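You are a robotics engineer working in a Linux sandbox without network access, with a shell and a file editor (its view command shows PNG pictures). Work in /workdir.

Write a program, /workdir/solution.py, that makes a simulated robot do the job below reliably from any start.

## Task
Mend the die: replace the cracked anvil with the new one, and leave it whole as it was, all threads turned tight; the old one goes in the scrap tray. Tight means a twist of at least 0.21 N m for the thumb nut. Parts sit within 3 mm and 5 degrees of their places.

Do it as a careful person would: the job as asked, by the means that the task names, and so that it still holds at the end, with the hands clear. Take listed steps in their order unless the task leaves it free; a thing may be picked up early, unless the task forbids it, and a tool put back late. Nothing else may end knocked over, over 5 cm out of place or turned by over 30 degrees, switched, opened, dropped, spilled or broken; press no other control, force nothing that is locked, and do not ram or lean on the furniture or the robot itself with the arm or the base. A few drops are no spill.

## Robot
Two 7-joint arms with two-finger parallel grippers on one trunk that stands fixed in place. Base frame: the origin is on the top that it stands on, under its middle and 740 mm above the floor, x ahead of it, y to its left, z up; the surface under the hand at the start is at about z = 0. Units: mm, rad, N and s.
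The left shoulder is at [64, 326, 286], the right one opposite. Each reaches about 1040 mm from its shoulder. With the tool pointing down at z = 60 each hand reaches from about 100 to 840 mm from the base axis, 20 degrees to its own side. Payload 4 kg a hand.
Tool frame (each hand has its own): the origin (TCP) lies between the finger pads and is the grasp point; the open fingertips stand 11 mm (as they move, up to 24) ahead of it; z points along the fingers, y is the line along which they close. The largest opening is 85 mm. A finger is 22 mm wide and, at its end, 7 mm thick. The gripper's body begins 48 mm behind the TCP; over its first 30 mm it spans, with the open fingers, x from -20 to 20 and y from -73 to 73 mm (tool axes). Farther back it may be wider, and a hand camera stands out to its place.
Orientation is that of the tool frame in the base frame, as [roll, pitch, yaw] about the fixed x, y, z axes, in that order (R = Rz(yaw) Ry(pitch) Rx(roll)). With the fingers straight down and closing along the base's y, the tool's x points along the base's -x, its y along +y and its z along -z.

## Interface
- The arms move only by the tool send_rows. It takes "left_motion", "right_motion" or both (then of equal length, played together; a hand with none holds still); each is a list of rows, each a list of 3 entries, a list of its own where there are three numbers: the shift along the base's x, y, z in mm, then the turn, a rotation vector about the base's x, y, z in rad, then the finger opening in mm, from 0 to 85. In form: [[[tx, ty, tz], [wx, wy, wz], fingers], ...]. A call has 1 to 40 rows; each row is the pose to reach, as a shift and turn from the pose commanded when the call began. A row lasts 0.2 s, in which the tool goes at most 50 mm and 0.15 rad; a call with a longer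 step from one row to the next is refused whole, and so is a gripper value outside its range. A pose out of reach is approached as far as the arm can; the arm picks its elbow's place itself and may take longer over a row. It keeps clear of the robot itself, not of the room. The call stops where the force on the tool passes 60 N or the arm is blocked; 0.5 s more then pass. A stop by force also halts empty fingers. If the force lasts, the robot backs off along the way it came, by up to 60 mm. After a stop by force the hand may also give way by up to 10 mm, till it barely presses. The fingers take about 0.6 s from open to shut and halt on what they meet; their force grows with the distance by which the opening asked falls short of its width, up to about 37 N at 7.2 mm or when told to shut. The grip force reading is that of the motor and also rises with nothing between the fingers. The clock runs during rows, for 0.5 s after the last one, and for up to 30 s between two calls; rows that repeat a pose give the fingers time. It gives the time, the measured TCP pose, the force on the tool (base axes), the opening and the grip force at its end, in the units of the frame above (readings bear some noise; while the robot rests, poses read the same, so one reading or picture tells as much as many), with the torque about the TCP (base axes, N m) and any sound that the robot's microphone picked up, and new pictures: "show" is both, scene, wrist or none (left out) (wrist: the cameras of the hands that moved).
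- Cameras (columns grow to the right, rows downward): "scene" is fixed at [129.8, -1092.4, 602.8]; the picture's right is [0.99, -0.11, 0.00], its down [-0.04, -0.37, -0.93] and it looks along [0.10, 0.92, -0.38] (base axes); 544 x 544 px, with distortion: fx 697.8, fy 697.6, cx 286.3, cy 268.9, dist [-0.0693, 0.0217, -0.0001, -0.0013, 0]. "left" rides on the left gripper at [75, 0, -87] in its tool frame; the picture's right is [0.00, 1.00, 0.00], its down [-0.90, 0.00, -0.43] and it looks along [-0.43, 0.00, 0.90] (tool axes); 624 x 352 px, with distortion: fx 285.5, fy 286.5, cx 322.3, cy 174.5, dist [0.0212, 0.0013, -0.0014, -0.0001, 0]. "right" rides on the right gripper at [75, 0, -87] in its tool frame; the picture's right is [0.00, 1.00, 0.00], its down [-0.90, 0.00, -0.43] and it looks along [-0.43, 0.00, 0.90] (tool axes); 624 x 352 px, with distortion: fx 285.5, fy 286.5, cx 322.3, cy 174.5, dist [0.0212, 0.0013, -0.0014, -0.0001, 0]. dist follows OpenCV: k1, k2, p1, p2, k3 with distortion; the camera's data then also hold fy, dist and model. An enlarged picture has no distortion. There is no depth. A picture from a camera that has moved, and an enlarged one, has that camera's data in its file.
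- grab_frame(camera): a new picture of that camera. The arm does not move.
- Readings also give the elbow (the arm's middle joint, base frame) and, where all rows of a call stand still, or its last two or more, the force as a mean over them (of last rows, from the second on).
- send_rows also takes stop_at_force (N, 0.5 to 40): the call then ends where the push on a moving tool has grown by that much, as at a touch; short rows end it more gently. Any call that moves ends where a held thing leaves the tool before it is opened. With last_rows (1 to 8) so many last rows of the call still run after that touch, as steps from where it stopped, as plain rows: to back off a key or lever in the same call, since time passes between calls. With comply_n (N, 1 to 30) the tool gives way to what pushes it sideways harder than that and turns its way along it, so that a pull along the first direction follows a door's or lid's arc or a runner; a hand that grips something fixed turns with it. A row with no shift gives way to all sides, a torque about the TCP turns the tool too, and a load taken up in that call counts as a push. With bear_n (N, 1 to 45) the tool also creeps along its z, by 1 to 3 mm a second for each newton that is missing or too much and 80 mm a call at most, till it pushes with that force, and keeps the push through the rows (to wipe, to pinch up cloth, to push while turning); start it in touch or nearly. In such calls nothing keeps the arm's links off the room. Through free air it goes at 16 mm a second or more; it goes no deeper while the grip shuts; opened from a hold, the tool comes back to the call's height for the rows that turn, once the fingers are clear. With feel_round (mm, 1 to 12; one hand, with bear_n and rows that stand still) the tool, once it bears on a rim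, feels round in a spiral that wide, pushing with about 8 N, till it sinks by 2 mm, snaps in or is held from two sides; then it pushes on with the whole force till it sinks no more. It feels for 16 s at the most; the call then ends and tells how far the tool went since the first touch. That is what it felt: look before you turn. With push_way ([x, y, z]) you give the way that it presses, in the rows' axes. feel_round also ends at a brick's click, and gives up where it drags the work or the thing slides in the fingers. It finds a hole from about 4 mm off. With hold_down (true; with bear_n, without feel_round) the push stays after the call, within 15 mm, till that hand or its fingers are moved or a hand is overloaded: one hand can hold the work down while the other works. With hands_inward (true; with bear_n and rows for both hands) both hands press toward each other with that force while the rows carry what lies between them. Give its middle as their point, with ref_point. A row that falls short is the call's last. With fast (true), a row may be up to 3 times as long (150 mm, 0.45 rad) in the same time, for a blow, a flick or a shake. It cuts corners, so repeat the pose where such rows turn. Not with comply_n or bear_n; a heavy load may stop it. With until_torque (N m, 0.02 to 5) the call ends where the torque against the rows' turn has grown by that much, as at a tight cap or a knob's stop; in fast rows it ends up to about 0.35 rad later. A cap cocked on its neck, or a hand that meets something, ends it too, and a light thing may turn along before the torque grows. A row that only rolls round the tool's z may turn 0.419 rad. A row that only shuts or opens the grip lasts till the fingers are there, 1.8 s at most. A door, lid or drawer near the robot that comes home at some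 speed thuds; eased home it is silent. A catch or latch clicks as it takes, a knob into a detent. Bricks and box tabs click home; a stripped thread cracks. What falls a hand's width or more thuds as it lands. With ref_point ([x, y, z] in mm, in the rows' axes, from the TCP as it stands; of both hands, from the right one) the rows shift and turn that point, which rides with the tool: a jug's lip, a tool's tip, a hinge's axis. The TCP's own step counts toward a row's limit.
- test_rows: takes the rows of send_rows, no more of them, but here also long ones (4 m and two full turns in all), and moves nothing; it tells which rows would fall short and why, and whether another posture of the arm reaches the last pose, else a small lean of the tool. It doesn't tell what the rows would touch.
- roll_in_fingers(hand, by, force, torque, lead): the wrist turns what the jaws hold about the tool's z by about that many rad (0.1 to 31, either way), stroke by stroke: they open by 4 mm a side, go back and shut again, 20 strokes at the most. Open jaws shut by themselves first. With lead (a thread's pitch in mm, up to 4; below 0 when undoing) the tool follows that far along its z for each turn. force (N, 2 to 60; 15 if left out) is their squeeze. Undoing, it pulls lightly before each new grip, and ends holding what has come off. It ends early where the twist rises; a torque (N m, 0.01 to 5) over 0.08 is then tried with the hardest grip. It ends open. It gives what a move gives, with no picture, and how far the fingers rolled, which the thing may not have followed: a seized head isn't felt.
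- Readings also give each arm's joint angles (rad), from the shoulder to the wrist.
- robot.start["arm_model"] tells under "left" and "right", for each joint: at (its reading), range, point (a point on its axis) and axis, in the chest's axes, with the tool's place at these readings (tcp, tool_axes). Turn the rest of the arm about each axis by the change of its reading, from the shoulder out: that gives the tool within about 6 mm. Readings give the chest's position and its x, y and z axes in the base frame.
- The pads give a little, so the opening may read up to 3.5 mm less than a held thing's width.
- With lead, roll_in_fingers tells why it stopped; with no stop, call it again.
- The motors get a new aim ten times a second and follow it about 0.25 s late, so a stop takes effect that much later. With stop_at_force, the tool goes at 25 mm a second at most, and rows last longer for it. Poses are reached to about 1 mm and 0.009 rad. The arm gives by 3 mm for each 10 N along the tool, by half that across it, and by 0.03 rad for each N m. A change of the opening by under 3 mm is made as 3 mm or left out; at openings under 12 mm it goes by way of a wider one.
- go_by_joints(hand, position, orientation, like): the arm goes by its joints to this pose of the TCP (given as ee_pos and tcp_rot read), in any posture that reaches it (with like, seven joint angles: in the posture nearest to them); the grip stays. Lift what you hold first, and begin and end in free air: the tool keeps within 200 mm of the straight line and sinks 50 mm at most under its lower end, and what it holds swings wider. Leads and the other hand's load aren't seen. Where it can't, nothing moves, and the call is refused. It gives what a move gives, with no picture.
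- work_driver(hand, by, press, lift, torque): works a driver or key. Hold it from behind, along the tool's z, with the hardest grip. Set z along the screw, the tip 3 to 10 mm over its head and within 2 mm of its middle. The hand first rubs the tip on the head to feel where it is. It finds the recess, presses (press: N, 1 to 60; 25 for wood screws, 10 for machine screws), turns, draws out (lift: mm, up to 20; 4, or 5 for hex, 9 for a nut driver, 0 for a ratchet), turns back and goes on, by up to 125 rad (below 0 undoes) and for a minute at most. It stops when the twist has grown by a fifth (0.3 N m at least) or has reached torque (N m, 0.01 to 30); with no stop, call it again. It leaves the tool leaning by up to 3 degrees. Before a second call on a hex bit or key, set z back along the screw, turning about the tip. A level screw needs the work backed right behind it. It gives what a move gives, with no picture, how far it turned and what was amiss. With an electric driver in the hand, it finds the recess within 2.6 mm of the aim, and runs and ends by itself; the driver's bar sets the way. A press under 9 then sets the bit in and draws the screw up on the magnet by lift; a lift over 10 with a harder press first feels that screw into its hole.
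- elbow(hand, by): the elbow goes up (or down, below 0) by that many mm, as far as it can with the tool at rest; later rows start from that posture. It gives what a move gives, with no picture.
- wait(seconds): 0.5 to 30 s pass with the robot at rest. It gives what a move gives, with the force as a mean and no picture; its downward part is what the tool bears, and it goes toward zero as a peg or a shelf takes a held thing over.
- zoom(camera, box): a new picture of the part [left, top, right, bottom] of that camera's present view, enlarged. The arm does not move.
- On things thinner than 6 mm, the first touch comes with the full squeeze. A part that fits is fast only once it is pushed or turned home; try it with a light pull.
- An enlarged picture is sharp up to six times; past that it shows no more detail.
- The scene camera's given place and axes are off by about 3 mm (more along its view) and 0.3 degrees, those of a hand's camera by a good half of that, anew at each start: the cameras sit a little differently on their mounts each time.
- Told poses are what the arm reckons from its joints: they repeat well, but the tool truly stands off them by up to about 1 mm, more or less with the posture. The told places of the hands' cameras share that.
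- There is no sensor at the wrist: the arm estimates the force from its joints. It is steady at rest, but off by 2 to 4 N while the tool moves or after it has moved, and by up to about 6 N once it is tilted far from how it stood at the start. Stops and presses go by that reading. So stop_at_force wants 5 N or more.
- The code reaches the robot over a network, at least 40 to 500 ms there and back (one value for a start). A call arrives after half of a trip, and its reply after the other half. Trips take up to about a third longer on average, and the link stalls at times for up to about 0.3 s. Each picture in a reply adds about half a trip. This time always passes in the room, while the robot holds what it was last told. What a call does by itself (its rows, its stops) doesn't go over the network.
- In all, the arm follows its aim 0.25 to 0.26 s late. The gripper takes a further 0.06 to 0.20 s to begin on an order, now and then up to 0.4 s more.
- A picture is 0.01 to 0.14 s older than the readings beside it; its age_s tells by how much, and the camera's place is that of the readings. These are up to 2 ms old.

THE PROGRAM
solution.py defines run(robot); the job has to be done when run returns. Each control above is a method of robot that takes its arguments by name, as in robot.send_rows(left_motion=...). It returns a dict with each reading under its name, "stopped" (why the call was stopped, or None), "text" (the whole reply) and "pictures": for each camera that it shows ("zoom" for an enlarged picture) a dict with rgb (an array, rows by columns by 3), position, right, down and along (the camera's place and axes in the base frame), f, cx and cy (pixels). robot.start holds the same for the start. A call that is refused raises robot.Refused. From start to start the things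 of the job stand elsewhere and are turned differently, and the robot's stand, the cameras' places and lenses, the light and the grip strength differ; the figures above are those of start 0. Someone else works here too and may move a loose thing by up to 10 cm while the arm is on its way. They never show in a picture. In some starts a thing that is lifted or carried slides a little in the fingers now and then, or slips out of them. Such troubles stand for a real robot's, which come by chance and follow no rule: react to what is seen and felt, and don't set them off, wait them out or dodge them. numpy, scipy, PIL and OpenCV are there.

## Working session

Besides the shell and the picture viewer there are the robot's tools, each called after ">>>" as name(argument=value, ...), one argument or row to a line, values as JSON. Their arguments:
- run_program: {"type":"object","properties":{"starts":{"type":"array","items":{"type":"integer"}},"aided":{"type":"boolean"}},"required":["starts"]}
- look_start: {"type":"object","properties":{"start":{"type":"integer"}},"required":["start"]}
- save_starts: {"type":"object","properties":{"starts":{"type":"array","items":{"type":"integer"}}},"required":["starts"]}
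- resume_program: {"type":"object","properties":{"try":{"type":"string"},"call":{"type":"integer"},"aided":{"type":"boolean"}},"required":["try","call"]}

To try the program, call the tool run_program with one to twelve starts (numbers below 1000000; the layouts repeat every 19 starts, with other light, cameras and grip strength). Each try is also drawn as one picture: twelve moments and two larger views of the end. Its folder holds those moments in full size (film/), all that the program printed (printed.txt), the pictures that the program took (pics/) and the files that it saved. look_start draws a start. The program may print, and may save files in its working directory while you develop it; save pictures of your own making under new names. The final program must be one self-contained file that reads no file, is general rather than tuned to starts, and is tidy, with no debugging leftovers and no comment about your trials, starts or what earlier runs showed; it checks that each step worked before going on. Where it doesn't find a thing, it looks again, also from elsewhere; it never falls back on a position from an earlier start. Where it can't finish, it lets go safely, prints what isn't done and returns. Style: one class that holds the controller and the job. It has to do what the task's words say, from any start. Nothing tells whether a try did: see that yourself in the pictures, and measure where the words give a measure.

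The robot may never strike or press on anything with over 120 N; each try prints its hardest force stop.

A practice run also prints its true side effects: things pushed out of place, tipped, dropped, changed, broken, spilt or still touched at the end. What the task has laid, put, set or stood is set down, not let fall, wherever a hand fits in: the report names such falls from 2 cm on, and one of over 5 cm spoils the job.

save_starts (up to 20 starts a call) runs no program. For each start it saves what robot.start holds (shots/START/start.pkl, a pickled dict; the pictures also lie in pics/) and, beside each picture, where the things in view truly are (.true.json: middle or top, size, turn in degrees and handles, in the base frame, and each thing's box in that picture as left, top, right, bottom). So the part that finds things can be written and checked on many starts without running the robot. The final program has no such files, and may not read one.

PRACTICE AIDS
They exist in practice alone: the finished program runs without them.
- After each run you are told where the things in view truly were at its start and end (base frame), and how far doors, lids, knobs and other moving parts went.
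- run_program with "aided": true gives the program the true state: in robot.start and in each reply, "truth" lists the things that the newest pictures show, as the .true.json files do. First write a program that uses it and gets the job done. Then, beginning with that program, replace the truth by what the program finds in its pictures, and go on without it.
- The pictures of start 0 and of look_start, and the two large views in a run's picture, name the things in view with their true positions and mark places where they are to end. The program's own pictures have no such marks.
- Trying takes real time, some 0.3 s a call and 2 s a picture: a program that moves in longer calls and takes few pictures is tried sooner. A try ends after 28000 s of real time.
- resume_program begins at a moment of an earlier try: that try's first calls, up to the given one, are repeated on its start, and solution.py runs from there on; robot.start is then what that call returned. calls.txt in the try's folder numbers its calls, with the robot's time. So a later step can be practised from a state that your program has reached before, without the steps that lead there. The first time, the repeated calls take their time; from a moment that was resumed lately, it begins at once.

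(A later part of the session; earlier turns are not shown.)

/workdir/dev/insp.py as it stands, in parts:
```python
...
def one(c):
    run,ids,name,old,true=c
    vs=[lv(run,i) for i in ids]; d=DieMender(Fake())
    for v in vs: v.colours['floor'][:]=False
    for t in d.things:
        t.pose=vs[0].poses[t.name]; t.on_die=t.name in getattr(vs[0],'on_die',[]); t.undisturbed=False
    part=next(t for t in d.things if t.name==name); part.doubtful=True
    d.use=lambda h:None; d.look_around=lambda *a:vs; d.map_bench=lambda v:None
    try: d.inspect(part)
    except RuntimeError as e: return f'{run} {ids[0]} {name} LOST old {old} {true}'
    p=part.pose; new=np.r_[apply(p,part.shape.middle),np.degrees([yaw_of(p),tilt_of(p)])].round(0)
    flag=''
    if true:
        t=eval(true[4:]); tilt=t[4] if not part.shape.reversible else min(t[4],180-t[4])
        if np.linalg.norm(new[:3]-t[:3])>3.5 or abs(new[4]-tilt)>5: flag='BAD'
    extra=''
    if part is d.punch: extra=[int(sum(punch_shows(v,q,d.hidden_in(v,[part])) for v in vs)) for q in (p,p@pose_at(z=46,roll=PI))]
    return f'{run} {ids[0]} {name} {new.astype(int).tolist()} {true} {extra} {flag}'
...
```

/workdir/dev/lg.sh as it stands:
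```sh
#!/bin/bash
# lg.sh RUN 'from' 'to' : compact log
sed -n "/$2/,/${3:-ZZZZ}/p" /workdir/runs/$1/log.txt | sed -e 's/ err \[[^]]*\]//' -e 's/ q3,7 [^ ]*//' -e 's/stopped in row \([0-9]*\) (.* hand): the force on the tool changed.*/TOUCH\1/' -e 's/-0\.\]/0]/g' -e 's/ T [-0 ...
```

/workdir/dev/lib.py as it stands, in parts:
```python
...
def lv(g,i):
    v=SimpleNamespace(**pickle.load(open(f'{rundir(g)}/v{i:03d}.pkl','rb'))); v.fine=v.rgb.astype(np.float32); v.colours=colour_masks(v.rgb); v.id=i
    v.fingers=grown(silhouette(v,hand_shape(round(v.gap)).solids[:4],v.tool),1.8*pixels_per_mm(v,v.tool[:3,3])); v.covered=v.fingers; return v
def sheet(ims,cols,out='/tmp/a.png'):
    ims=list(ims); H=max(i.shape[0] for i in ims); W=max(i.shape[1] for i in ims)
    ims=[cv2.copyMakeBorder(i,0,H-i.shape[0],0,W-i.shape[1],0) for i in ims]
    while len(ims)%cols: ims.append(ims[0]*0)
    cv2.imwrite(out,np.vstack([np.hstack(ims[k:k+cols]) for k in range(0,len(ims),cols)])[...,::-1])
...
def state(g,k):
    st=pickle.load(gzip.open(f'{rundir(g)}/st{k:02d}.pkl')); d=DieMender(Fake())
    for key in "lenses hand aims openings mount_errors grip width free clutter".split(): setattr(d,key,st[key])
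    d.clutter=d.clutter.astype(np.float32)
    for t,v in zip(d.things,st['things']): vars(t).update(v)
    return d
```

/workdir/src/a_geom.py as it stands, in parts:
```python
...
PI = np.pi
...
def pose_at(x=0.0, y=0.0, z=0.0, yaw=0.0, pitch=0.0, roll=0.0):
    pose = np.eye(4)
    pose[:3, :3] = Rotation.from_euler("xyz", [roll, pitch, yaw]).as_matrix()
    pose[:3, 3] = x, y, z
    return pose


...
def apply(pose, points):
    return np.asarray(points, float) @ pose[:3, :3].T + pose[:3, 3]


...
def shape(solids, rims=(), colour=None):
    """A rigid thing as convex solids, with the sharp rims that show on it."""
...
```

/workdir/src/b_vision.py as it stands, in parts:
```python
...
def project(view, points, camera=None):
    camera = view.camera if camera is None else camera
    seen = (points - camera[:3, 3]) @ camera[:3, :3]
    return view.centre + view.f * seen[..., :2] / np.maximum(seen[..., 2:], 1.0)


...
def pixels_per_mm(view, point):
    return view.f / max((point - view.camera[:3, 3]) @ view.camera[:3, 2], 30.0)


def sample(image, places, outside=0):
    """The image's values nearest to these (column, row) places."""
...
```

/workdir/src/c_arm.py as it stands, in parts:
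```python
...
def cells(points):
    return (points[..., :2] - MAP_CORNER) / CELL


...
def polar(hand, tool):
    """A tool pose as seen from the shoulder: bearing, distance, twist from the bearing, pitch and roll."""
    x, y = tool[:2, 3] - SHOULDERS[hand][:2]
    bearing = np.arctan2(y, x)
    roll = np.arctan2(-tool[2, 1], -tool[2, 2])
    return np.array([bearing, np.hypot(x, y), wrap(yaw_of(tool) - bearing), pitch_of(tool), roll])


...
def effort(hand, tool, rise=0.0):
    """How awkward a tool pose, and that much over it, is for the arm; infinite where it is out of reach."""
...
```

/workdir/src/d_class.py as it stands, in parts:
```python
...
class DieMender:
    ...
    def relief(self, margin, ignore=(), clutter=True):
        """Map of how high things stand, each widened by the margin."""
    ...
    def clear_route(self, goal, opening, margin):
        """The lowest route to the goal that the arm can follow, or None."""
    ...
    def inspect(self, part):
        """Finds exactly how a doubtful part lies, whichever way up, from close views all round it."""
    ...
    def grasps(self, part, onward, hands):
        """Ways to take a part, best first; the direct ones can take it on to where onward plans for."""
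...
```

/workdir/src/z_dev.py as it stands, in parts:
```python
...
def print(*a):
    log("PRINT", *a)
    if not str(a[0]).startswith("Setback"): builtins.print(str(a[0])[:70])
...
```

View /workdir/runs/025_start70/film.png

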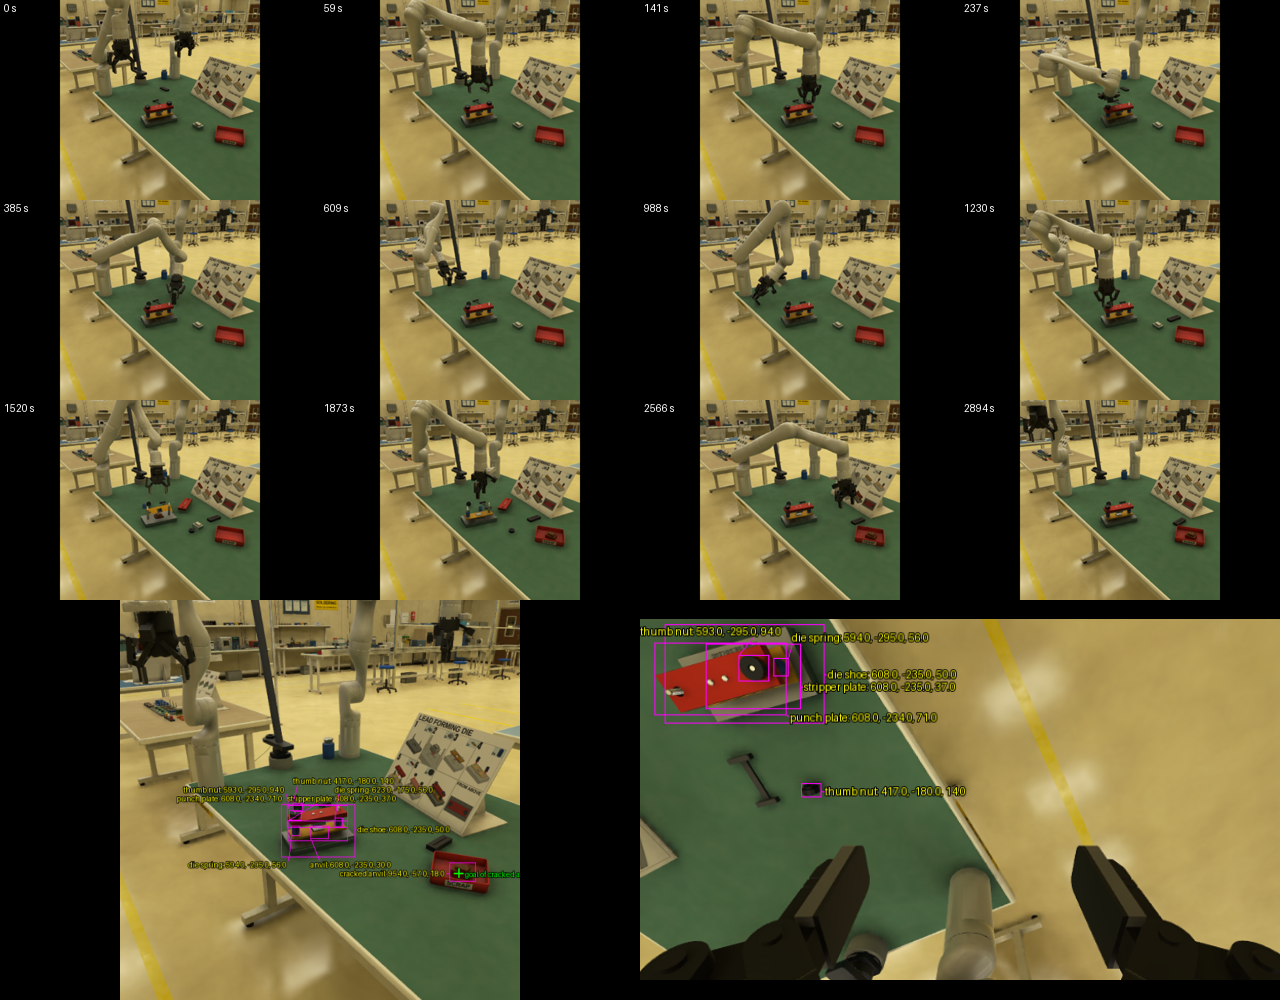

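```bash
cd /workdir && W=210 dev/lg.sh 025_start70 'STEP 2' 'STEP 3' | grep -v '^#' | sed -n '4,36p'
```

```text
CHAOS drop thumb nut 2 [622.6,-174.2,120.4,75.9,0.3]
PRINT Setback: the thumb nut 2 slipped out of the fingers.
CAND [10, 11, 12, 13] thumb nut 2 0.65 [536.3,-161.7,15,80.9,90] ['0.64/90', '0.64/90', '0.63/86', '0.63/90'] true[537,-163,8,-138,180]
MEAS [14] die 0.99 [607.2,-235,50.4,76.1,0] true[608,-235,50,76,0]
CAND [15, 16, 17, 18] thumb nut 2 0.78 [536.8,-162.9,8,-3,180] ['0.74/0', '0.72/90', '0.71/90', '0.71/90'] true[537,-163,8,-138,180]
INSP thumb nut 2 [536.5,-162.8,8.2,-159.5,179.3] true[537,-163,8,-138,180]  0.77/180 0.53/0 0.25/90 0.27/90 0.30/90 0.28/90 0.45/18 0.27/91 0.26/91 0.29/90 0.44/109 0.20/76 0.15/90 0.26/90 0.24/90 0.00/90 0.23/
GRASP thumb nut 2 375 right 14.33 29.50  lean 40 swing 140
GRASP thumb nut 2 187 right 14.33 29.50  lean 40 swing 140
CAND [20, 21, 22, 23] thumb nut 2 0.59 [416.6,-180,15,155.9,90] ['0.56/90', '0.52/94', '0.44/119'] true[417,-180,14,-116,90]
INSP thumb nut 2 [422.6,-97.6,17,90,121.1] true[417,-180,14,-116,90]  0.73/90 0.23/90 0.36/94 1.00/119 0.21/0 0.22/0 0.23/0 0.23/180 0.26/180 0.19/180 0.74/90
GRASP thumb nut 2 59 right 13.21 29.50  lean 26 swing 130
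GRASP thumb nut 2 29 right 13.21 29.50  lean 26 swing 130
PRINT Setback: the fingers did not close on the thumb nut 2.
CAND [24, 25, 26, 27] thumb nut 2 0.50 [248.1,68.8,19,175.5,90] ['0.49/90', '0.49/90', '0.48/90', '0.46/180'] true[417,-180,14,-116,90]
MEAS [28] die 0.98 [607.3,-234.7,50.4,76.1,0] true[608,-235,50,76,0]
CAND [29, 30, 31, 32] thumb nut 2 0.52 [250.8,69.7,15.6,26,177.7] ['0.52/1', '0.51/180', '0.50/180', '0.48/0'] true[417,-180,14,-116,90]
INSP thumb nut 2 [250.8,69.7,15.6,88.7,177.7] true[417,-180,14,-116,90]  0.19/178 0.18/0 0.18/180 0.18/180 0.20/0 0.23/90 0.21/90 0.20/90 0.20/90 0.15/90 0.15/0 0.20/0 0.24/0 0.15/180 0.16/180 0.16/180 0.18/90
GRASP thumb nut 2 279 right 13.13 29.50  lean 40 swing 140
GRASP thumb nut 2 160 right 13.13 29.50  lean 40 swing 140
PRINT Setback: no free spot for the thumb nut 2.
DRIFT [-3.9,-1.6,12.6] [0.3,1.3,0.8]
PRINT Setback: no free spot for the thumb nut 2.
PRINT Setback: no free spot for the thumb nut 2.
DRIFT [2.3,-1.6,0.8] [-0.4,-0.6,0.2]
PRINT Setback: no free spot for the thumb nut 2.
DRIFT [-1.9,2.9,1.4] [0.7,0.7,0.2]
DRIFT [3.9,-1.8,0.5] [-0.3,-1.6,-0.2]
PRINT Setback: no free spot for the thumb nut 2.
DRIFT [-6.9,-1.8,0.9] [0.9,1.3,0.1]
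DRIFT [5.8,4.6,-2.6] [0.2,-1.5,0.4]
PRINT Setback: no free spot for the thumb nut 2.
PRINT Setback: no free spot for the thumb nut 2.
PRINT Setback: no free spot for the thumb nut 2.
```

```bash
cd /workdir && python - <<'EOF'
s=open('dev/insp.py').read()
s=s.replace("    try: d.inspect(part)\n","""    notes=[]; m0=d.match
    def match(views,items,*a,**k):
        r=m0(views,items,*a,**k); notes.append((r[0],r[1]@items[0].pose if r[0]>.5 else items[0].pose)); return r
    d.match=match
    try: d.inspect(part)
""")
s=s.replace("    extra=''\n","""    sh=max([n[0] for n in notes if cdist(apply(n[1],part.shape.corners),apply(p,part.shape.corners)).min(1).max()<3] or [-1]); flag+=f' share {sh:.2f}'
    extra=''
""")
open('dev/insp.py','w').write(s)
EOF
(OMP_NUM_THREADS=1 python dev/insp.py '' > /tmp/insp.txt 2>&1; echo done >> /tmp/insp.txt) &
python - <<'EOF'
exec(open('/workdir/dev/lib.py').read())
d=state('025_start70',2)
im=np.dstack([d.clutter.clip(0,40)*6,d.free*100,d.relief(0,clutter=False).clip(0,40)*6]).astype(np.uint8)
cv2.imwrite('/tmp/b.png',im[200:800,150:750][::-1,:,::-1].copy())
print(sample(d.clutter,cells(np.array([[250,70.],[430,-105]]))))
EOF
sleep 560; wc -l /tmp/insp.txt
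```

```text
[35. 16.]
252 /tmp/insp.txt
```

View /tmp/b.png

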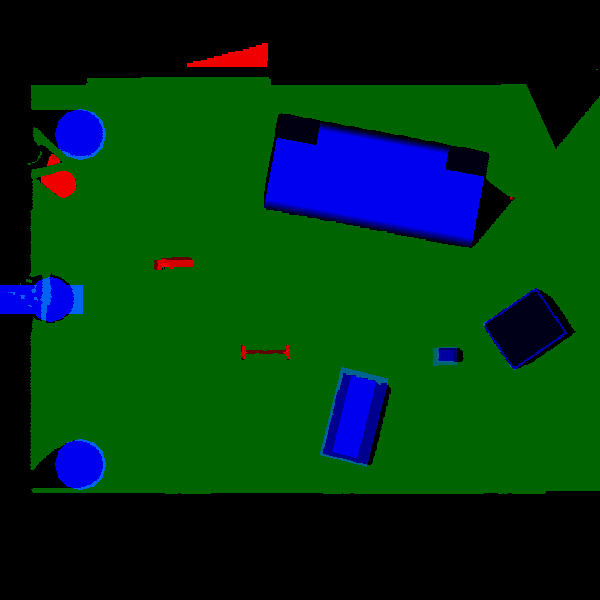

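```bash
cd /workdir && tail -1 /tmp/insp.txt | cut -c1-100; awk '{for(i=1;i<=NF;i++) if($i=="share" && $(i+1)<0.72) print}' /tmp/insp.txt | cut -c1-130 | head -50; python - <<'EOF'
exec(open('/workdir/dev/lib.py').read())
ims=[]
for i in (20,21,22,23,24,25,26,27):
    v=lv('025_start70',i); p=project(v,np.array([417,-180,14.])).astype(int); r=int(45*pixels_per_mm(v,np.array([417,-180,14.])))
    m=np.zeros_like(v.rgb); m[v.colours['black']]=(255,0,0); m[v.colours['bench']]=(0,120,0); m[v.colours['steel']]=(200,200,200)
    for im in (np.clip(v.rgb*1.6,0,255).astype(np.uint8),m):
        im=cv2.copyMakeBorder(im,300,300,300,300,0); ims.append(cv2.resize(im[max(0,300+p[1]-r):300+p[1]+r,max(0,300+p[0]-r):300+p[0]+r],(150,150)))
sheet(ims,8)
EOF
```

```text
done
023_start43 53 cracked anvil [126, -27, 17, -131, 90] true[126,-26,17,-130,90]   share 0.64
023_start50 31 spring 1 [406, -372, 11, 102, 90] true[406,-372,11,12,90]   share 0.65
024_start43 28 thumb nut 1 [198, 232, 8, 38, 0] true[198,233,8,96,0]   share 0.63
024_start46 25 thumb nut 1 [523, 336, 8, 47, 0] true[523,336,8,72,0]   share 0.60
024_start46 121 thumb nut 1 [525, 340, 8, -178, 0] true[525,340,8,73,0]   share 0.71
024_start46 138 thumb nut 2 [511, -36, 8, -155, 179] true[446,18,23,-92,0]  BAD share 0.64
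024_start46 143 thumb nut 2 [475, -63, 15, -110, 90] true[475,-63,14,-19,90]   share 0.64
024_start50 70 cracked anvil [321, -64, 23, -172, 90] true[321,-64,23,93,90]   share 0.68
025_start40 48 spring 2 [386, 123, 16, 63, 0] true[387,123,16,-98,0]   share 0.66
025_start40 147 spring 2 [320, 32, 57, -24, 0] true[320,32,56,-110,0]   share 0.68
025_start40 189 thumb nut 2 [429, 235, 15, 138, 90] true[429,235,14,-130,90]   share 0.62
025_start42 99 cracked anvil [225, -58, 17, -166, 90] true[226,-58,17,14,90]   share 0.71
025_start42 113 cracked anvil [248, -232, 17, -153, 89] true[249,-232,17,27,90]   share 0.63
025_start42 132 new anvil [195, 146, 37, -81, 171] true[193,146,32,100,75]  BAD share 0.52
025_start42 238 thumb nut 1 [364, -15, 15, 80, 90] true[365,-15,14,170,90]   share 0.70
025_start48 28 punch plate [397, -237, 15, -127, 0] true[397,-237,15,-127,0] [0, -29556]  share 0.68
025_start48 42 spring 1 [257, 152, 41, 46, 0] true[258,151,40,-67,0]   share 0.68
025_start48 51 spring 1 [257, 152, 41, 67, 0] true[259,152,40,-62,0]   share 0.69
025_start48 116 spring 1 [388, 150, 11, -3, 90] true[389,150,10,-93,90]   share 0.67
025_start48 125 spring 1 [321, 129, 11, 97, 90] true[322,128,10,7,90]   share 0.70
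025_start55 96 cracked anvil [440, -184, 23, 66, 90] true[440,-183,23,-22,90]   share 0.64
025_start70 29 thumb nut 2 [258, 70, 8, -127, 0] true[417,-180,14,-116,90]  BAD share 0.18
025_start70 91 thumb nut 2 [770, 27, 14, -40, 151] true[593,-295,94,76,0]  BAD share 0.16
025_start70 104 thumb nut 2 [785, 20, 8, -118, 0] true[593,-295,94,76,0]  BAD share 0.11
025_start70 206 spring 2 [622, -175, 57, -5, 0] true[622,-174,56,59,0]   share 0.61
025_start70 310 thumb nut 2 [817, 6, 15, -30, 149] true[593,-295,94,115,0]  BAD share 0.17
025_start70 319 thumb nut 2 [825, 40, 8, 149, 0] true[593,-295,94,115,0]  BAD share 0.18
025_start70 328 thumb nut 2 [827, -6, 12, 0, 25] true[593,-295,94,115,0]  BAD share 0.18
025_start70 337 thumb nut 2 [825, 40, 8, -77, 0] true[593,-295,94,115,0]  BAD share 0.15
025_start73 32 thumb nut 1 [475, 83, 15, 16, 90] true[475,84,14,107,90]   share 0.71
025_start73 57 spring 1 [513, 58, 11, -71, 90] true[514,57,10,19,90]   share 0.60
025_start73 77 spring 1 [524, 68, 11, 153, 90] true[524,68,10,63,90]   share 0.69
025_start73 104 cracked anvil [674, -109, 14, -82, 177] true[674,-110,14,-82,180]   share 0.53
025_start73 109 cracked anvil [656, -256, 23, 141, 90] true[656,-256,23,97,90]   share 0.61
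025_start73 163 spring 1 [553, 12, 16, -169, 0] true[553,12,16,-26,180]   share 0.69
025_start73 174 spring 1 [551, 2, 16, -119, 0] true[551,2,16,-43,180]   share 0.70
025_start73 222 thumb nut 1 [558, 88, 8, 102, 179] true[557,87,8,-83,180]   share 0.61
025_start73 232 thumb nut 1 [430, 54, 15, 27, 90] true[429,54,14,117,90]   share 0.71
```

View /tmp/a.png

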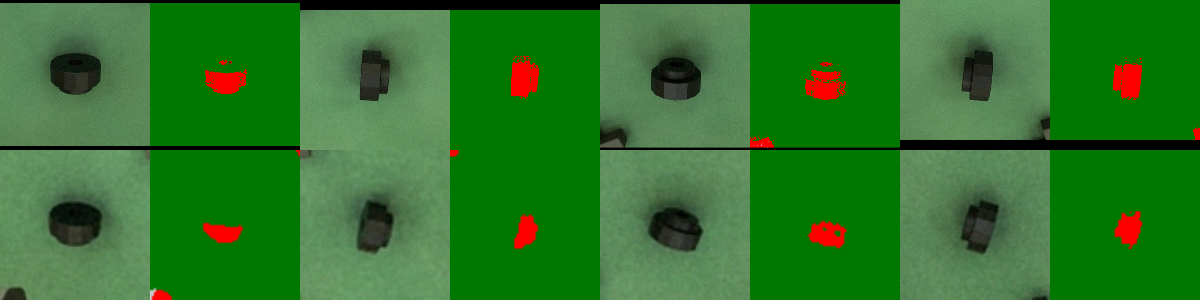

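```bash
cd /workdir && W=150 dev/lg.sh 025_start73 'STEP 6' 'STEP 7' | grep -v -E '^(CAND|MEAS)' | awk '/^INSP/{n++} n>=1' | grep -v -E ' g 85\.' | sed -n '1,44p'
```

```text
INSP spring 1 [513.4,57.5,11,-71,90] true[514,57,10,19,90]  0.60/90 0.31/0 0.30/0 0.30/0 0.30/0 0.30/0 0.30/0 0.30/0 0.59/90
GRASP spring 1 481 right 9.64 22  lean 0 swing 90
GRASP spring 1 223 right 9.64 22  lean 0 swing 90
# 306 t615 r  6  [513.6,57.2,61.3,-71,0.1] F [2.6,-0.4,-0.7] g 32.00
# 307 t617 r  7 10 [513.2,57.8,31.2,-71,0.2] F [1.3,0,1.5] g 31.60
# 308 t619 r  1  [513.2,57.8,31.2,-71,0.1] F [1.5,0.1,1.3] g 22.00
# 309 t620 r  4 30 [513.2,57.9,46.1,-71,0.1] F [-1,-1.5,-3.3] g 22.00
# 311 t624 r  10  [523.6,68,71.4,-26.2,0.1] F [0.6,-1,-1.9] g 21.60
# 313 t626 r  7 8 [523.4,68.3,38.1,-26.3,0.1] F [0.2,-0.2,1.1] g 21.60
# 314 t628 r  22 6 [523.5,68.3,30.3,-26.3,0.1] F [-0.3,-1.2,2.6] g 21.60 TOUCH
# 315 t629 r  1  [523.5,68.3,30.3,-26.3,0.1] F [0.1,-0.8,2.3] g 31.60
# 316 t631 r  7 20 [523.2,68.3,60.1,-26.3,0.1] F [0.9,-1.2,-0.3] g 31.60
# 318 t635 r  13  [523,53.3,112.6,-91,0.2] F [0.2,-1.1,-1] g 84.80
# 321 t639 r  16  [539.3,66.8,112.6,-5.3,0.3] F [-0.6,1,-0.6] g 84.80
# 324 t643 r  17  [525.1,83.4,112.3,86.6,0.1] F [0.7,-1.9,0] g 84.80
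# 327 t648 r  16  [508.4,70.2,112.4,172.4,0.1] F [0.3,1.5,-0.4] g 84.80
INSP spring 1 [523.4,67.4,11,-26.3,89.9] true[524,67,10,64,90]  0.80/90 0.26/0 0.30/0 0.30/0 0.30/0 0.30/0 0.30/0 0.30/0 0.81/90
GRASP spring 1 498 right 5.70 22  lean 40 swing 50
GRASP spring 1 288 right 5.70 22  lean 40 swing 50
# 330 t652 r  5  [523.4,67.9,61.7,153.7,0.1] F [-0.4,0.5,-0.5] g 32.00
# 331 t654 r  7 10 [523.3,67.6,30.6,153.8,0.1] F [1.2,0.7,1.2] g 32.00
# 332 t655 r  1  [523.2,67.7,30.5,153.8,0.1] F [0.8,0.4,0.7] g 22.00
# 333 t657 r  4 30 [523.3,67.3,45.6,153.8,0.1] F [1.4,0.1,-0.8] g 22.00
# 335 t659 r  3  [523.5,68.5,70.4,153.8,0.1] F [1,-1.6,-2.7] g 22.00
# 337 t661 r  7 8 [523.8,68.3,37,153.8,0.1] F [1.2,-0.8,-0.5] g 22.00
# 338 t664 r  22 6 [524.2,68.3,30.4,153.8,0.1] F [1.3,-0.1,-0.1] g 22.00 TOUCH
# 339 t665 r  1  [524.2,68.3,30.2,153.8,0.1] F [1.2,0,-0.3] g 31.60
# 340 t667 r  7 20 [524.1,67.8,60.9,153.8,0.1] F [-0.1,-0.8,-0.9] g 31.60
# 342 t669 r  5  [509.4,69.3,113.1,172.3,0.1] F [1.2,-0.7,-0.7] g 84.80
# 345 t673 r  16  [525.4,83.8,113.4,86.2,0.1] F [-0.1,-1.2,-0.1] g 84.80
# 348 t677 r  17  [540,66.4,113.6,-5.4,0.1] F [0.4,1.8,0] g 84.80
# 351 t682 r  16  [523.7,52.6,113.5,-91,0.1] F [-0.4,-0.1,1.4] g 84.80
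INSP spring 1 [524.2,68,11.1,-26.5,89.6] true[525,68,10,64,90]  0.72/90 0.27/0 0.29/0 0.29/0 0.29/0 0.29/0 0.29/0 0.29/0 0.73/90
GRASP spring 1 506 right 5.63 22  lean 40 swing 50
GRASP spring 1 294 right 5.63 22  lean 40 swing 50
# 354 t688 r  13  [524.3,67.7,61.3,-26.5,0.4] F [1.4,-0.6,0.2] g 32.00
# 355 t690 r  7 10 [524.4,68.1,30.7,-26.5,0.3] F [-0.7,-1.1,1.6] g 32.00
# 356 t691 r  1  [524.2,68.2,30.7,-26.5,0.4] F [-1,-1.2,2] g 22.00
# 357 t692 r  4 30 [524.4,68.3,46.8,-26.5,0.4] F [1.5,-1,-1.9] g 22.00
# 359 t694 r  3  [524.4,67.9,71.5,-26.5,0.3] F [0.8,0.2,-1.5] g 22.00
# 361 t697 r  7 8 [523.8,67.9,36.9,-26.5,0.2] F [0.7,0.8,0.7] g 22.00
# 362 t699 r  22 6 [523.8,68.2,30.9,-26.5,0.2] F [0,-0.5,1.8] g 22.00 TOUCH
# 363 t700 r  1  [523.9,68.2,30.8,-26.5,0.2] F [0.2,-0.4,1.5] g 31.60
# 364 t702 r  7 20 [524,68,61,-26.5,0.2] F [1,-0.2,0.8] g 31.60
```

```bash
cd /workdir && W=150 dev/lg.sh 025_start48 'STEP 10' 'STEP 11' | grep -v -E '^(CAND)' | grep -v -E ' g 8[45]\.' | sed -n '1,44p'; grep -n -B3 -A3 DRIFT runs/025_start48/log.txt | cut -c1-220
```

```text
STEP 10 put_on stripper plate # 399 t708
GRASP stripper plate 0
GRASP stripper plate 0
SHOVE stripper plate 179 right -57.91 [302,140.6,25.2] [-14.3,68.5,0] 0
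# 401 t712 r  6  [302.4,140.7,64.9,101.7,0.2] F [-0.3,-0.7,-1] g 0.00
# 402 t713 r  1 7 [302.2,140.6,65.2,101.7,0.2] F [-0.3,-0.7,-1.1] g 0.00
# 403 t715 r  9 7 [301.8,140.6,24.9,101.7,0.2] F [-0.3,-0.8,0.3] g 0.00
# 404 t717 r  14 14 [299.7,153.9,25.6,101.6,0.5] F [0,-0.8,0.1] g 0.00 TOUCH
# 405 t719 r  9 20 [300.3,148.9,65.7,101.6,0.1] F [0.2,0.4,-2.9] g 0.00
PRINT Setback: no hand could get at the stripper plate.
# 406 t721 r  7 20 [300.2,149.1,95.9,101.6,0.1] F [-0.2,0,-3.4] g 0.00
MEAS [86] die 1.00 [227.6,94.9,50.5,-80.4,0] true[228,95,50,-81,0]
INSP stripper plate [299.8,153.2,3,-78.4,0] true[301,153,3,-79,0]  0.91/0 0.29/29 0.29/29 0.22/17 0.40/63 0.18/17 0.07/29 0.91/0 0.91/0 0.91/0 0.91/0 
GRASP stripper plate 0
GRASP stripper plate 0
SHOVE stripper plate 196 right -60.86 [299.8,153.2,25.2] [-14.1,68.6,0] 0
# 435 t768 r  17  [299.4,152.8,77.3,101.6,0.1] F [-1,-0.9,-1.5] g 0.00
# 436 t769 r  3 7 [299.3,153.3,65.3,101.7,0.1] F [0.8,-1.8,1.2] g 0.00
# 437 t772 r  9 7 [299.5,153.5,25.4,101.7,0.1] F [-0.1,-0.4,0.7] g 0.00
# 438 t774 r  15 14 [297,171.2,25.5,101.6,0.1] F [-0.4,-1.4,-1.6] g 0.00 TOUCH
# 439 t776 r  9 20 [297.2,166.6,65.5,101.6,0.1] F [0.3,-1.4,-3.5] g 0.00
PRINT Setback: no hand could get at the stripper plate.
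# 440 t778 r  7 20 [297.3,165.6,95.8,101.6,0.1] F [-0.6,-1.5,-1.6] g 0.00
MEAS [95] die 0.97 [227.8,95,50.5,-80.4,0] true[228,95,50,-81,0]
INSP stripper plate [297,169,3,-78.3,0] true[298,169,3,-79,0]  0.90/0 0.27/29 0.28/29 0.16/63 0.24/17 0.23/17 0.13/17 0.90/0 0.90/0 0.90/0 0.90/0 0.90
GRASP stripper plate 10 right 13.16 50  lean 0 swing 0
MEAS [100] stripper plate 1.00 [296.8,168.8,2.9,-78.3,0] true[298,169,3,-79,0]
GRASP stripper plate 8 right 13.08 50  lean 0 swing 0
# 472 t826 r  5  [283.9,229.7,56.4,101.9,0.1] F [0.7,-1,-1.5] g 60.30
# 473 t827 r  2 10 [284.4,229.6,51.3,101.9,0] F [0.3,-1,0.7] g 60.30
MEAS [101] stripper plate 1.00 [297.1,169.4,2.9,-78.3,0] true[298,169,3,-79,0]
# 475 t829 r  7 10 [285,230.1,21.1,101.9,0.1] F [1.4,-0.7,0.2] g 60.30
# 476 t830 r  1  [284.7,230.1,21.2,101.4,0.1] F [0.5,0.3,0.1] g 50.00
# 477 t832 r  4 30 [284.2,229.7,36.3,101.4,0.4] F [-0.4,0,-4.4] g 50.00
# 479 t837 r  17  [211.8,259.4,61.1,-168.6,0.1] F [-0.4,-0.8,-4] g 50.00
MEAS [103] stripper plate 0.17 [272.2,271.5,42.8,11.4,0.1] true[273,270,31,11,12]
MEAS [103] stripper plate 1.00 [271.5,271.4,30.5,11.4,11.4] true[273,270,31,11,12]
GRIP stripper plate True [1.6,0,12.2] -11.38
# 482 t839 r  7 8 [207.9,257.9,28.1,-168.4,11.3] F [-1.2,0,-2.5] g 50.00
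# 483 t841 r  22 6 [207.6,258.1,22.1,-168.4,11.4] F [-0.8,0.1,-2.1] g 50.00 TOUCH
# 484 t842 r  1  [207.7,258.2,22.3,-168.4,11.4] F [-0.4,-0.3,-0.5] g 59.60
# 485 t844 r  6 20 [202,257.4,52.3,-168.4,11.4] F [1.3,-0.8,-3.2] g 59.60
# 486 test_rows: right hand would fall short: row 1 (row 1: the arm would meet the other arm; short by 92.0 mm and 0.0 rad; another posture of the arm
# 488 t845 r  11  [201.8,257.1,115.2,-168.4,11.4] F [0.2,-0.2,-1.2] g 59.60
401-# 485 t844 r  6 20 [202,257.4,52.3,-168.4,11.4] F [1.3,-0.8,-3.2] g 59.60
402-# 486 test_rows: right hand would fall short: row 1 (row 1: the arm would meet the other arm; short by 92.0 mm and 0.0 rad; another posture of the arm reaches the last pose)
403-# 488 t845 r  11  [201.8,257.1,115.2,-168.4,11.4] F [0.2,-0.2,-1.2] g 59.60
404:DRIFT [-50,-12.8,31.7] [0.2,0,5.8]
405-# 489 t846 r  2  [251.5,269.9,82.7,-173.8,11.1] F [-1,-1.4,-1] g 59.60
406-MEAS [104] stripper plate 1.00 [272.1,272,3.3,11.5,0] true[274,271,3,11,0]
407-GRASP stripper plate 71 right 1.75 50 direct lean 0 swing 0 0s
```

```bash
cd /workdir && cat > /tmp/t.py <<'EOF'
exec(open('/workdir/dev/lib.py').read())
d=state('025_start73',6); v=lv('025_start73',66)
for t in d.things: t.pose=v.poses[t.name]; t.on_die=t.name in v.on_die
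s=d.springs[0]; print(s.pose.round(2), v.tool[:3,3]); d.hand='right'; d.aims['right']=pose_at(508.4,70.2,112.4,np.radians(172.4),0,PI)
print(polar('right',d.aim)); d.reading['right_joint angles']=[0]*6+[polar('right',d.aim)[2]]
d.robot.test_rows=lambda **k:{'text':'ok'}
for c in d.grasps(s,None,['right'])[:16]:
    tool=s.pose@c.hold.tool; above=tool@pose_at(z=-30)
    print(round(c.cost,2),polar('right',tool).round(2),round(effort('right',tool),2),round(effort('right',above),2), d.clear_route(above,32,12) is not None)
EOF
python /tmp/t.py; grep -n "CAND" runs/025_start73/log.txt | sed -n '14,22p' | cut -c1-120; grep -n test_rows runs/025_start73/log.txt | head
```

```text
[[-0.0000e+00  4.4000e-01  9.0000e-01  5.0942e+02]
 [-0.0000e+00  9.0000e-01 -4.4000e-01  7.5400e+01]
 [-1.0000e+00 -0.0000e+00  0.0000e+00  5.0900e+01]
 [ 0.0000e+00  0.0000e+00  0.0000e+00  1.0000e+00]] [523.5  68.5  70.4]
[ 7.28659693e-01  6.01017970e+02  2.28028794e+00 -0.00000000e+00
 -1.22464680e-16]
4.63 [ 6.9000e-01  6.0957e+02 -7.5000e-01  5.9000e-01  6.4000e-01] 4.47 4.58 False
4.64 [ 6.9000e-01  6.0957e+02  2.3900e+00 -5.9000e-01 -6.4000e-01] 4.63 4.75 True
5.08 [ 6.8000e-01  6.1385e+02 -7.4000e-01  5.9000e-01  6.4000e-01] 4.58 4.69 False
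5.09 [ 6.8000e-01  6.0933e+02 -7.4000e-01  5.9000e-01  6.4000e-01] 4.48 4.6 False
5.1 [ 6.8000e-01  6.1385e+02  2.4000e+00 -5.9000e-01 -6.4000e-01] 4.74 4.87 True
5.11 [ 6.8000e-01  6.0933e+02  2.4000e+00 -5.9000e-01 -6.4000e-01] 4.64 4.77 True
5.34 [ 6.9000e-01  6.0507e+02 -7.5000e-01  5.9000e-01  6.4000e-01] 4.37 4.49 False
5.35 [ 6.9000e-01  6.0507e+02  2.3900e+00 -5.9000e-01 -6.4000e-01] 4.53 4.66 True
5.54 [ 6.8000e-01  6.1363e+02 -7.4000e-01  5.9000e-01  6.4000e-01] 4.59 4.7 False
5.55 [ 6.800e-01  6.091e+02 -7.400e-01  5.900e-01  6.400e-01] 4.49 4.61 False
5.56 [ 6.8000e-01  6.1363e+02  2.4000e+00 -5.9000e-01 -6.4000e-01] 4.75 4.88 True
5.57 [ 6.800e-01  6.091e+02  2.400e+00 -5.900e-01 -6.400e-01] 4.65 4.78 True
5.79 [  0.69 616.48   1.99  -0.7    0.  ] 5.73 inf False
5.8 [ 6.8000e-01  6.0482e+02 -7.5000e-01  5.9000e-01  6.4000e-01] 4.38 4.5 False
5.82 [ 6.8000e-01  6.0482e+02  2.4000e+00 -5.9000e-01 -6.4000e-01] 4.54 4.67 True
5.86 [  0.69 616.48  -1.15   0.7   -0.  ] 5.64 inf False
299:CAND [72, 73, 74, 75] spring 1 0.89 [523.7,68.3,11,-26.2,90] ['0.58/0'] true[524,68,10,63,90] 1s
316:CAND [77, 78, 79, 80] spring 1 0.89 [523.7,68.2,11,-26.2,90] ['0.58/0'] true[524,68,10,63,90] 1s
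352:CAND [85, 86, 87, 88] stripper plate 0.86 [572.5,-116.1,35,-71.2,4.4] ['0.78/0', '0.75/29', '0.72/29', '0.70/17'] tr
359:CAND [90, 91, 92, 93] stripper plate 0.89 [571.5,-116.5,36.1,-71,3.5] ['0.81/0', '0.76/29', '0.75/29', '0.71/17'] tr
396:CAND [99, 100, 101, 102] cracked anvil 0.92 [674,-109.3,13.5,-83.4,180] ['0.82/90', '0.82/6', '0.82/90', '0.82/0'] t
403:CAND [104, 105, 106, 107] cracked anvil 0.93 [674.3,-109.3,13.5,-82.3,180] ['0.82/90', '0.81/90', '0.81/88', '0.81/1
421:CAND [109, 110, 111, 112] cracked anvil 0.83 [656.2,-255.4,23,-111.9,90] ['0.76/90', '0.65/85', '0.59/90', '0.59/90'
451:CAND [118] scrap tray 0.98 [912.8,-155.5,14,-87.1,0] ['0.76/0'] true[912,-155,14,93,0] 0s
461:CAND [120] cracked anvil 0.94 [905.8,-156.4,17.5,-175.5,0] ['0.71/0'] true[905,-156,18,-177,0] 0s
```

```bash
cd /workdir && grep -E "^(STEP|CHAOS|MEAS \[[0-9]+\] spring 1|INSP spring 1|MEAS \[[0-9]+\] stripper|INSP stripper)" runs/025_start48/log.txt | sed -n '/STEP 6/,/STEP 12/p' | cut -c1-120; echo; grep -E "^(STEP|CHAOS|MEAS \[[0-9]+\] (spring|stripper)|INSP (spring|stripper)|PRINT)" runs/025_start42/log.txt | sed -n '/STEP 5/,/STEP 13/p' | cut -c1-110 | grep -v "^STEP [89]"
```

```text
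STEP 6 take_off spring 1 # 207 t439
CHAOS drop spring 1 [218.6,157.5,123,-80.1,0]
INSP spring 1 [257.2,151.7,40.6,45.7,0] true[258,151,40,-67,0]  0.66/0 0.40/82 0.18/90 0.47/87 0.46/90 0.44/0 0.41/0 0.6
INSP spring 1 [257.4,152.2,40.5,66.8,0] true[259,152,40,-62,0]  0.69/0 0.37/72 0.25/90 0.34/87 0.53/90 0.45/0 0.47/0 0.6
MEAS [56] spring 1 0.98 [356.4,128.3,55.7,66.8,0.1] true[358,128,55,-63,0]
MEAS [56] spring 1 0.98 [356.5,128.3,55.6,66.8,0.1] true[358,128,55,-63,0]
MEAS [57] spring 1 1.00 [355.9,128.9,16,66.8,0] true[357,128,16,-63,0]
STEP 7 take_off stripper plate # 297 t568
CHAOS drop stripper plate [227.8,95.1,109.1,-80.3,0.2]
INSP stripper plate [302,140.6,3,-78.2,0] true[303,140,3,-79,0]  0.82/0 0.29/29 0.25/29 0.19/17 0.28/63 0.21/17 0.82/0 0
STEP 8 scrap cracked anvil # 336 t624
STEP 9 put_on new anvil # 357 t654
STEP 10 put_on stripper plate # 399 t708
INSP stripper plate [299.8,153.2,3,-78.4,0] true[301,153,3,-79,0]  0.91/0 0.29/29 0.29/29 0.22/17 0.40/63 0.18/17 0.07/2
INSP stripper plate [297,169,3,-78.3,0] true[298,169,3,-79,0]  0.90/0 0.27/29 0.28/29 0.16/63 0.24/17 0.23/17 0.13/17 0.
MEAS [100] stripper plate 1.00 [296.8,168.8,2.9,-78.3,0] true[298,169,3,-79,0]
MEAS [101] stripper plate 1.00 [297.1,169.4,2.9,-78.3,0] true[298,169,3,-79,0]
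MEAS [103] stripper plate 0.17 [272.2,271.5,42.8,11.4,0.1] true[273,270,31,11,12]
MEAS [103] stripper plate 1.00 [271.5,271.4,30.5,11.4,11.4] true[273,270,31,11,12]
MEAS [104] stripper plate 1.00 [272.1,272,3.3,11.5,0] true[274,271,3,11,0]
MEAS [105] stripper plate 1.00 [272.2,271.8,3.2,11.5,0] true[274,271,3,11,0]
MEAS [106] stripper plate 1.00 [272.2,271.6,3.2,11.5,0] true[274,271,3,11,0]
MEAS [107] stripper plate 0.99 [228.2,95.3,115.8,-80.2,0.2] true[229,95,116,-81,0]
MEAS [107] stripper plate 0.99 [228.2,95.1,115.3,-80.2,0.2] true[229,95,116,-81,0]
MEAS [109] stripper plate 0.96 [227.8,95.1,36.8,-80.3,0] true[229,95,37,-81,0]
STEP 11 put_on spring 1 # 513 t874
MEAS [110] spring 1 0.06 [364.3,141.1,16,66.8,0] true[389,150,10,-93,90]
INSP spring 1 [387.8,150.2,11.1,-3.2,89.7] true[389,150,10,-93,90]  0.67/90 0.27/0 0.28/0 0.28/0 0.28/0 0.28/0 0.28/0 0.
CHAOS drop spring 1 [388.3,149.7,21,-53.5,89.8]
INSP spring 1 [320.6,128.7,11.1,96.8,89.5] true[322,128,10,7,90]  0.63/90 0.31/0 0.28/0 0.28/0 0.28/0 0.28/0 0.28/0 0.28
MEAS [130] spring 1 0.78 [332.5,236.7,58.4,96.6,0.3] true[334,237,58,19,179]
MEAS [130] spring 1 0.75 [332.6,236.6,59.3,96.6,0.3] true[334,237,58,19,179]
MEAS [131] spring 1 0.76 [332.2,235.9,16,96.8,0] true[333,236,16,20,180]
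MEAS [132] spring 1 0.78 [332.3,236.9,16.1,96.8,0] true[333,236,16,20,180]
MEAS [133] spring 1 0.89 [332.2,236.7,16.2,96.8,0] true[333,236,16,20,180]
MEAS [134] spring 1 0.93 [216.8,155.6,128.6,99.5,0.2] true[218,156,128,22,180]
MEAS [134] spring 1 0.98 [216.9,155.9,128.9,99.5,0.2] true[218,156,128,22,180]
MEAS [136] spring 1 0.72 [217,155.7,56.4,-80.3,0] true[218,155,56,25,180]
STEP 12 put_on spring 2 # 620 t1029

STEP 5 take_off spring 2 # 249 t539
CHAOS drop spring 2 [255.4,141.7,123.4,-74.8,0.2]
PRINT Setback: the spring 2 slipped out of the fingers.
INSP spring 2 [290.5,36,11.1,-37.6,89.6] true[290,36,10,52,90]  0.75/90 0.35/0 0.34/0 0.34/0 0.34/0 0.34/0 0.3
MEAS [60] spring 2 0.92 [235.8,-28.1,56.4,-127.8,0.1] true[236,-28,56,34,179]
MEAS [60] spring 2 1.00 [235.8,-28.2,56.5,-127.8,1.2] true[236,-28,56,34,179]
MEAS [61] spring 2 0.84 [235.7,-27.6,16,-127.6,0] true[236,-27,16,34,180]
STEP 6 take_off spring 1 # 306 t639
CHAOS drop spring 1 [221.6,261.5,122.8,-74.6,0.4]
PRINT Setback: the spring 1 slipped out of the fingers.
INSP spring 1 [353.8,267.7,11.1,29.8,89.7] true[354,268,11,-59,90]  0.84/0 0.97/0 0.89/0 0.98/0 0.91/0 0.86/90
INSP spring 1 [356.5,176.2,11.1,119.2,89.6] true[357,176,11,30,90]  0.85/90 0.35/0 0.36/0 0.36/0 0.36/0 0.36/0
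INSP spring 1 [380.5,79.9,11.1,118.9,89.6] true[380,80,11,29,90]  0.80/90 0.34/0 0.42/0 0.42/0 0.42/0 0.42/0 0
MEAS [87] spring 1 0.81 [380.2,-64.6,57.2,118.7,0.2] true[380,-64,57,-7,179]
MEAS [87] spring 1 0.96 [379.3,-63.1,56.8,118.7,0.8] true[380,-64,57,-7,179]
MEAS [88] spring 1 0.80 [380.7,-64.5,16.1,118.9,0] true[381,-65,16,-7,180]
STEP 7 take_off stripper plate # 429 t863
MEAS [91] stripper plate 1.00 [319.9,-124,43.3,-74.3,0.1] true[319,-124,43,-74,0]
MEAS [91] stripper plate 1.00 [319.9,-124,43.1,-74.3,0.3] true[319,-124,43,-74,0]
MEAS [92] stripper plate 1.00 [320.2,-124,2.8,-74.6,0] true[320,-124,3,-74,0]
CHAOS drop cracked anvil [239.4,201.8,44.7,-74.8,0.1]
PRINT Setback: the cracked anvil slipped out of the fingers.
PRINT Setback: no hand could get at the cracked anvil.
CHAOS drop new anvil [133.8,12.1,28,-64.4,0.1]
PRINT Setback: the new anvil slipped out of the fingers.
STEP 10 put_on stripper plate # 677 t1326
INSP stripper plate [350.7,-178.8,3,-74.5,0] true[351,-179,3,-74,0]  1.00/0 0.39/29 0.38/29 0.44/63 0.31/17 0.
MEAS [150] stripper plate 1.00 [350.6,-178.8,2.9,-74.5,0] true[351,-179,3,-74,0]
MEAS [151] stripper plate 1.00 [350.6,-178.8,3.1,-74.5,0] true[351,-179,3,-74,0]
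MEAS [152] stripper plate 0.96 [238.4,200.9,116.3,-74.3,0.1] true[239,201,116,-74,0]
MEAS [152] stripper plate 0.98 [238.4,200.9,116.1,-74.3,0.3] true[239,201,116,-74,0]
MEAS [154] stripper plate 0.97 [238.8,201,37.1,-75,0] true[239,201,37,-75,0]
STEP 11 put_on spring 1 # 712 t1382
MEAS [155] spring 1 0.86 [380.9,-65.6,16.2,118.9,0] true[381,-65,16,-7,180]
MEAS [156] spring 1 0.80 [380.9,-65.6,16.3,118.9,0] true[381,-65,16,-7,180]
CHAOS drop spring 1 [381,-65.6,31.3,119,0.1]
PRINT Setback: the spring 1 slipped out of the fingers.
INSP spring 1 [343.4,126.3,11.1,155.7,89.8] true[343,127,11,66,90]  0.77/90 0.31/0 0.36/0 0.36/0 0.36/0 0.36/0
INSP spring 1 [380.2,68.2,11.1,-24.2,89.7] true[380,68,11,66,90]  0.83/90 0.34/0 0.35/0 0.35/0 0.35/0 0.35/0 0
INSP spring 1 [379.6,79.9,11.2,-69.9,89.4] true[380,80,11,21,90]  0.75/90 0.38/0 0.39/0 0.39/0 0.39/0 0.39/0 0
MEAS [177] spring 1 0.92 [379.9,-76.5,57.5,-70.2,0.1] true[380,-77,57,-16,179]
MEAS [177] spring 1 0.95 [379.9,-76.5,57.3,-70.2,0.3] true[380,-77,57,-16,179]
MEAS [178] spring 1 0.81 [379.4,-75.3,16.1,-69.9,0] true[380,-75,16,-16,180]
MEAS [179] spring 1 0.80 [379.9,-75.6,16.1,-69.9,0] true[380,-75,16,-16,180]
MEAS [180] spring 1 0.72 [379.9,-75.6,16.3,-69.9,0] true[380,-75,16,-16,180]
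MEAS [181] spring 1 0.95 [222,261.5,129,-29.5,0.4] true[222,262,129,24,180]
MEAS [181] spring 1 0.97 [222.1,261.6,129.3,-29.5,0.6] true[222,262,129,24,180]
MEAS [183] spring 1 0.77 [222.7,260.3,56.3,-74.6,0] true[222,260,56,23,180]
STEP 12 put_on spring 2 # 840 t1590
INSP spring 2 [258.5,-21.4,11.2,16.9,89.2] true[258,-21,10,107,90]  0.81/90 0.36/0 0.38/0 0.38/0 0.38/0 0.38/0
CHAOS drop spring 2 [257.7,-21.8,25.5,18.6,89.3]
PRINT Setback: the spring 2 slipped out of the fingers.
INSP spring 2 [260,-18.3,11,-119.8,90] true[260,-18,10,151,90]  0.79/90 0.36/0 0.36/0 0.36/0 0.36/0 0.36/0 0.3
MEAS [198] spring 2 0.88 [260.3,-64.4,57.8,-119.5,0.1] true[261,-65,57,-139,0]
MEAS [198] spring 2 0.92 [259.8,-65.2,57.6,-119.5,0.8] true[261,-65,57,-139,0]
MEAS [199] spring 2 0.91 [260.1,-63.6,16.1,-119.8,0] true[262,-64,16,-139,0]
MEAS [200] spring 2 1.00 [260.5,-63.9,16.1,-119.8,0] true[262,-64,16,-139,0]
MEAS [201] spring 2 0.94 [260.6,-63.9,16.3,-119.8,0] true[262,-64,16,-139,0]
MEAS [202] spring 2 0.98 [255.3,141.3,129.4,-97.1,0.3] true[256,141,129,-116,0]
MEAS [202] spring 2 1.00 [255.4,141.2,129.5,-97.1,0.3] true[256,141,129,-116,0]
MEAS [204] spring 2 0.76 [255.3,141.1,56.4,-74.9,0] true[256,141,56,-116,0]
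STEP 13 put_on punch plate # 931 t1765
```

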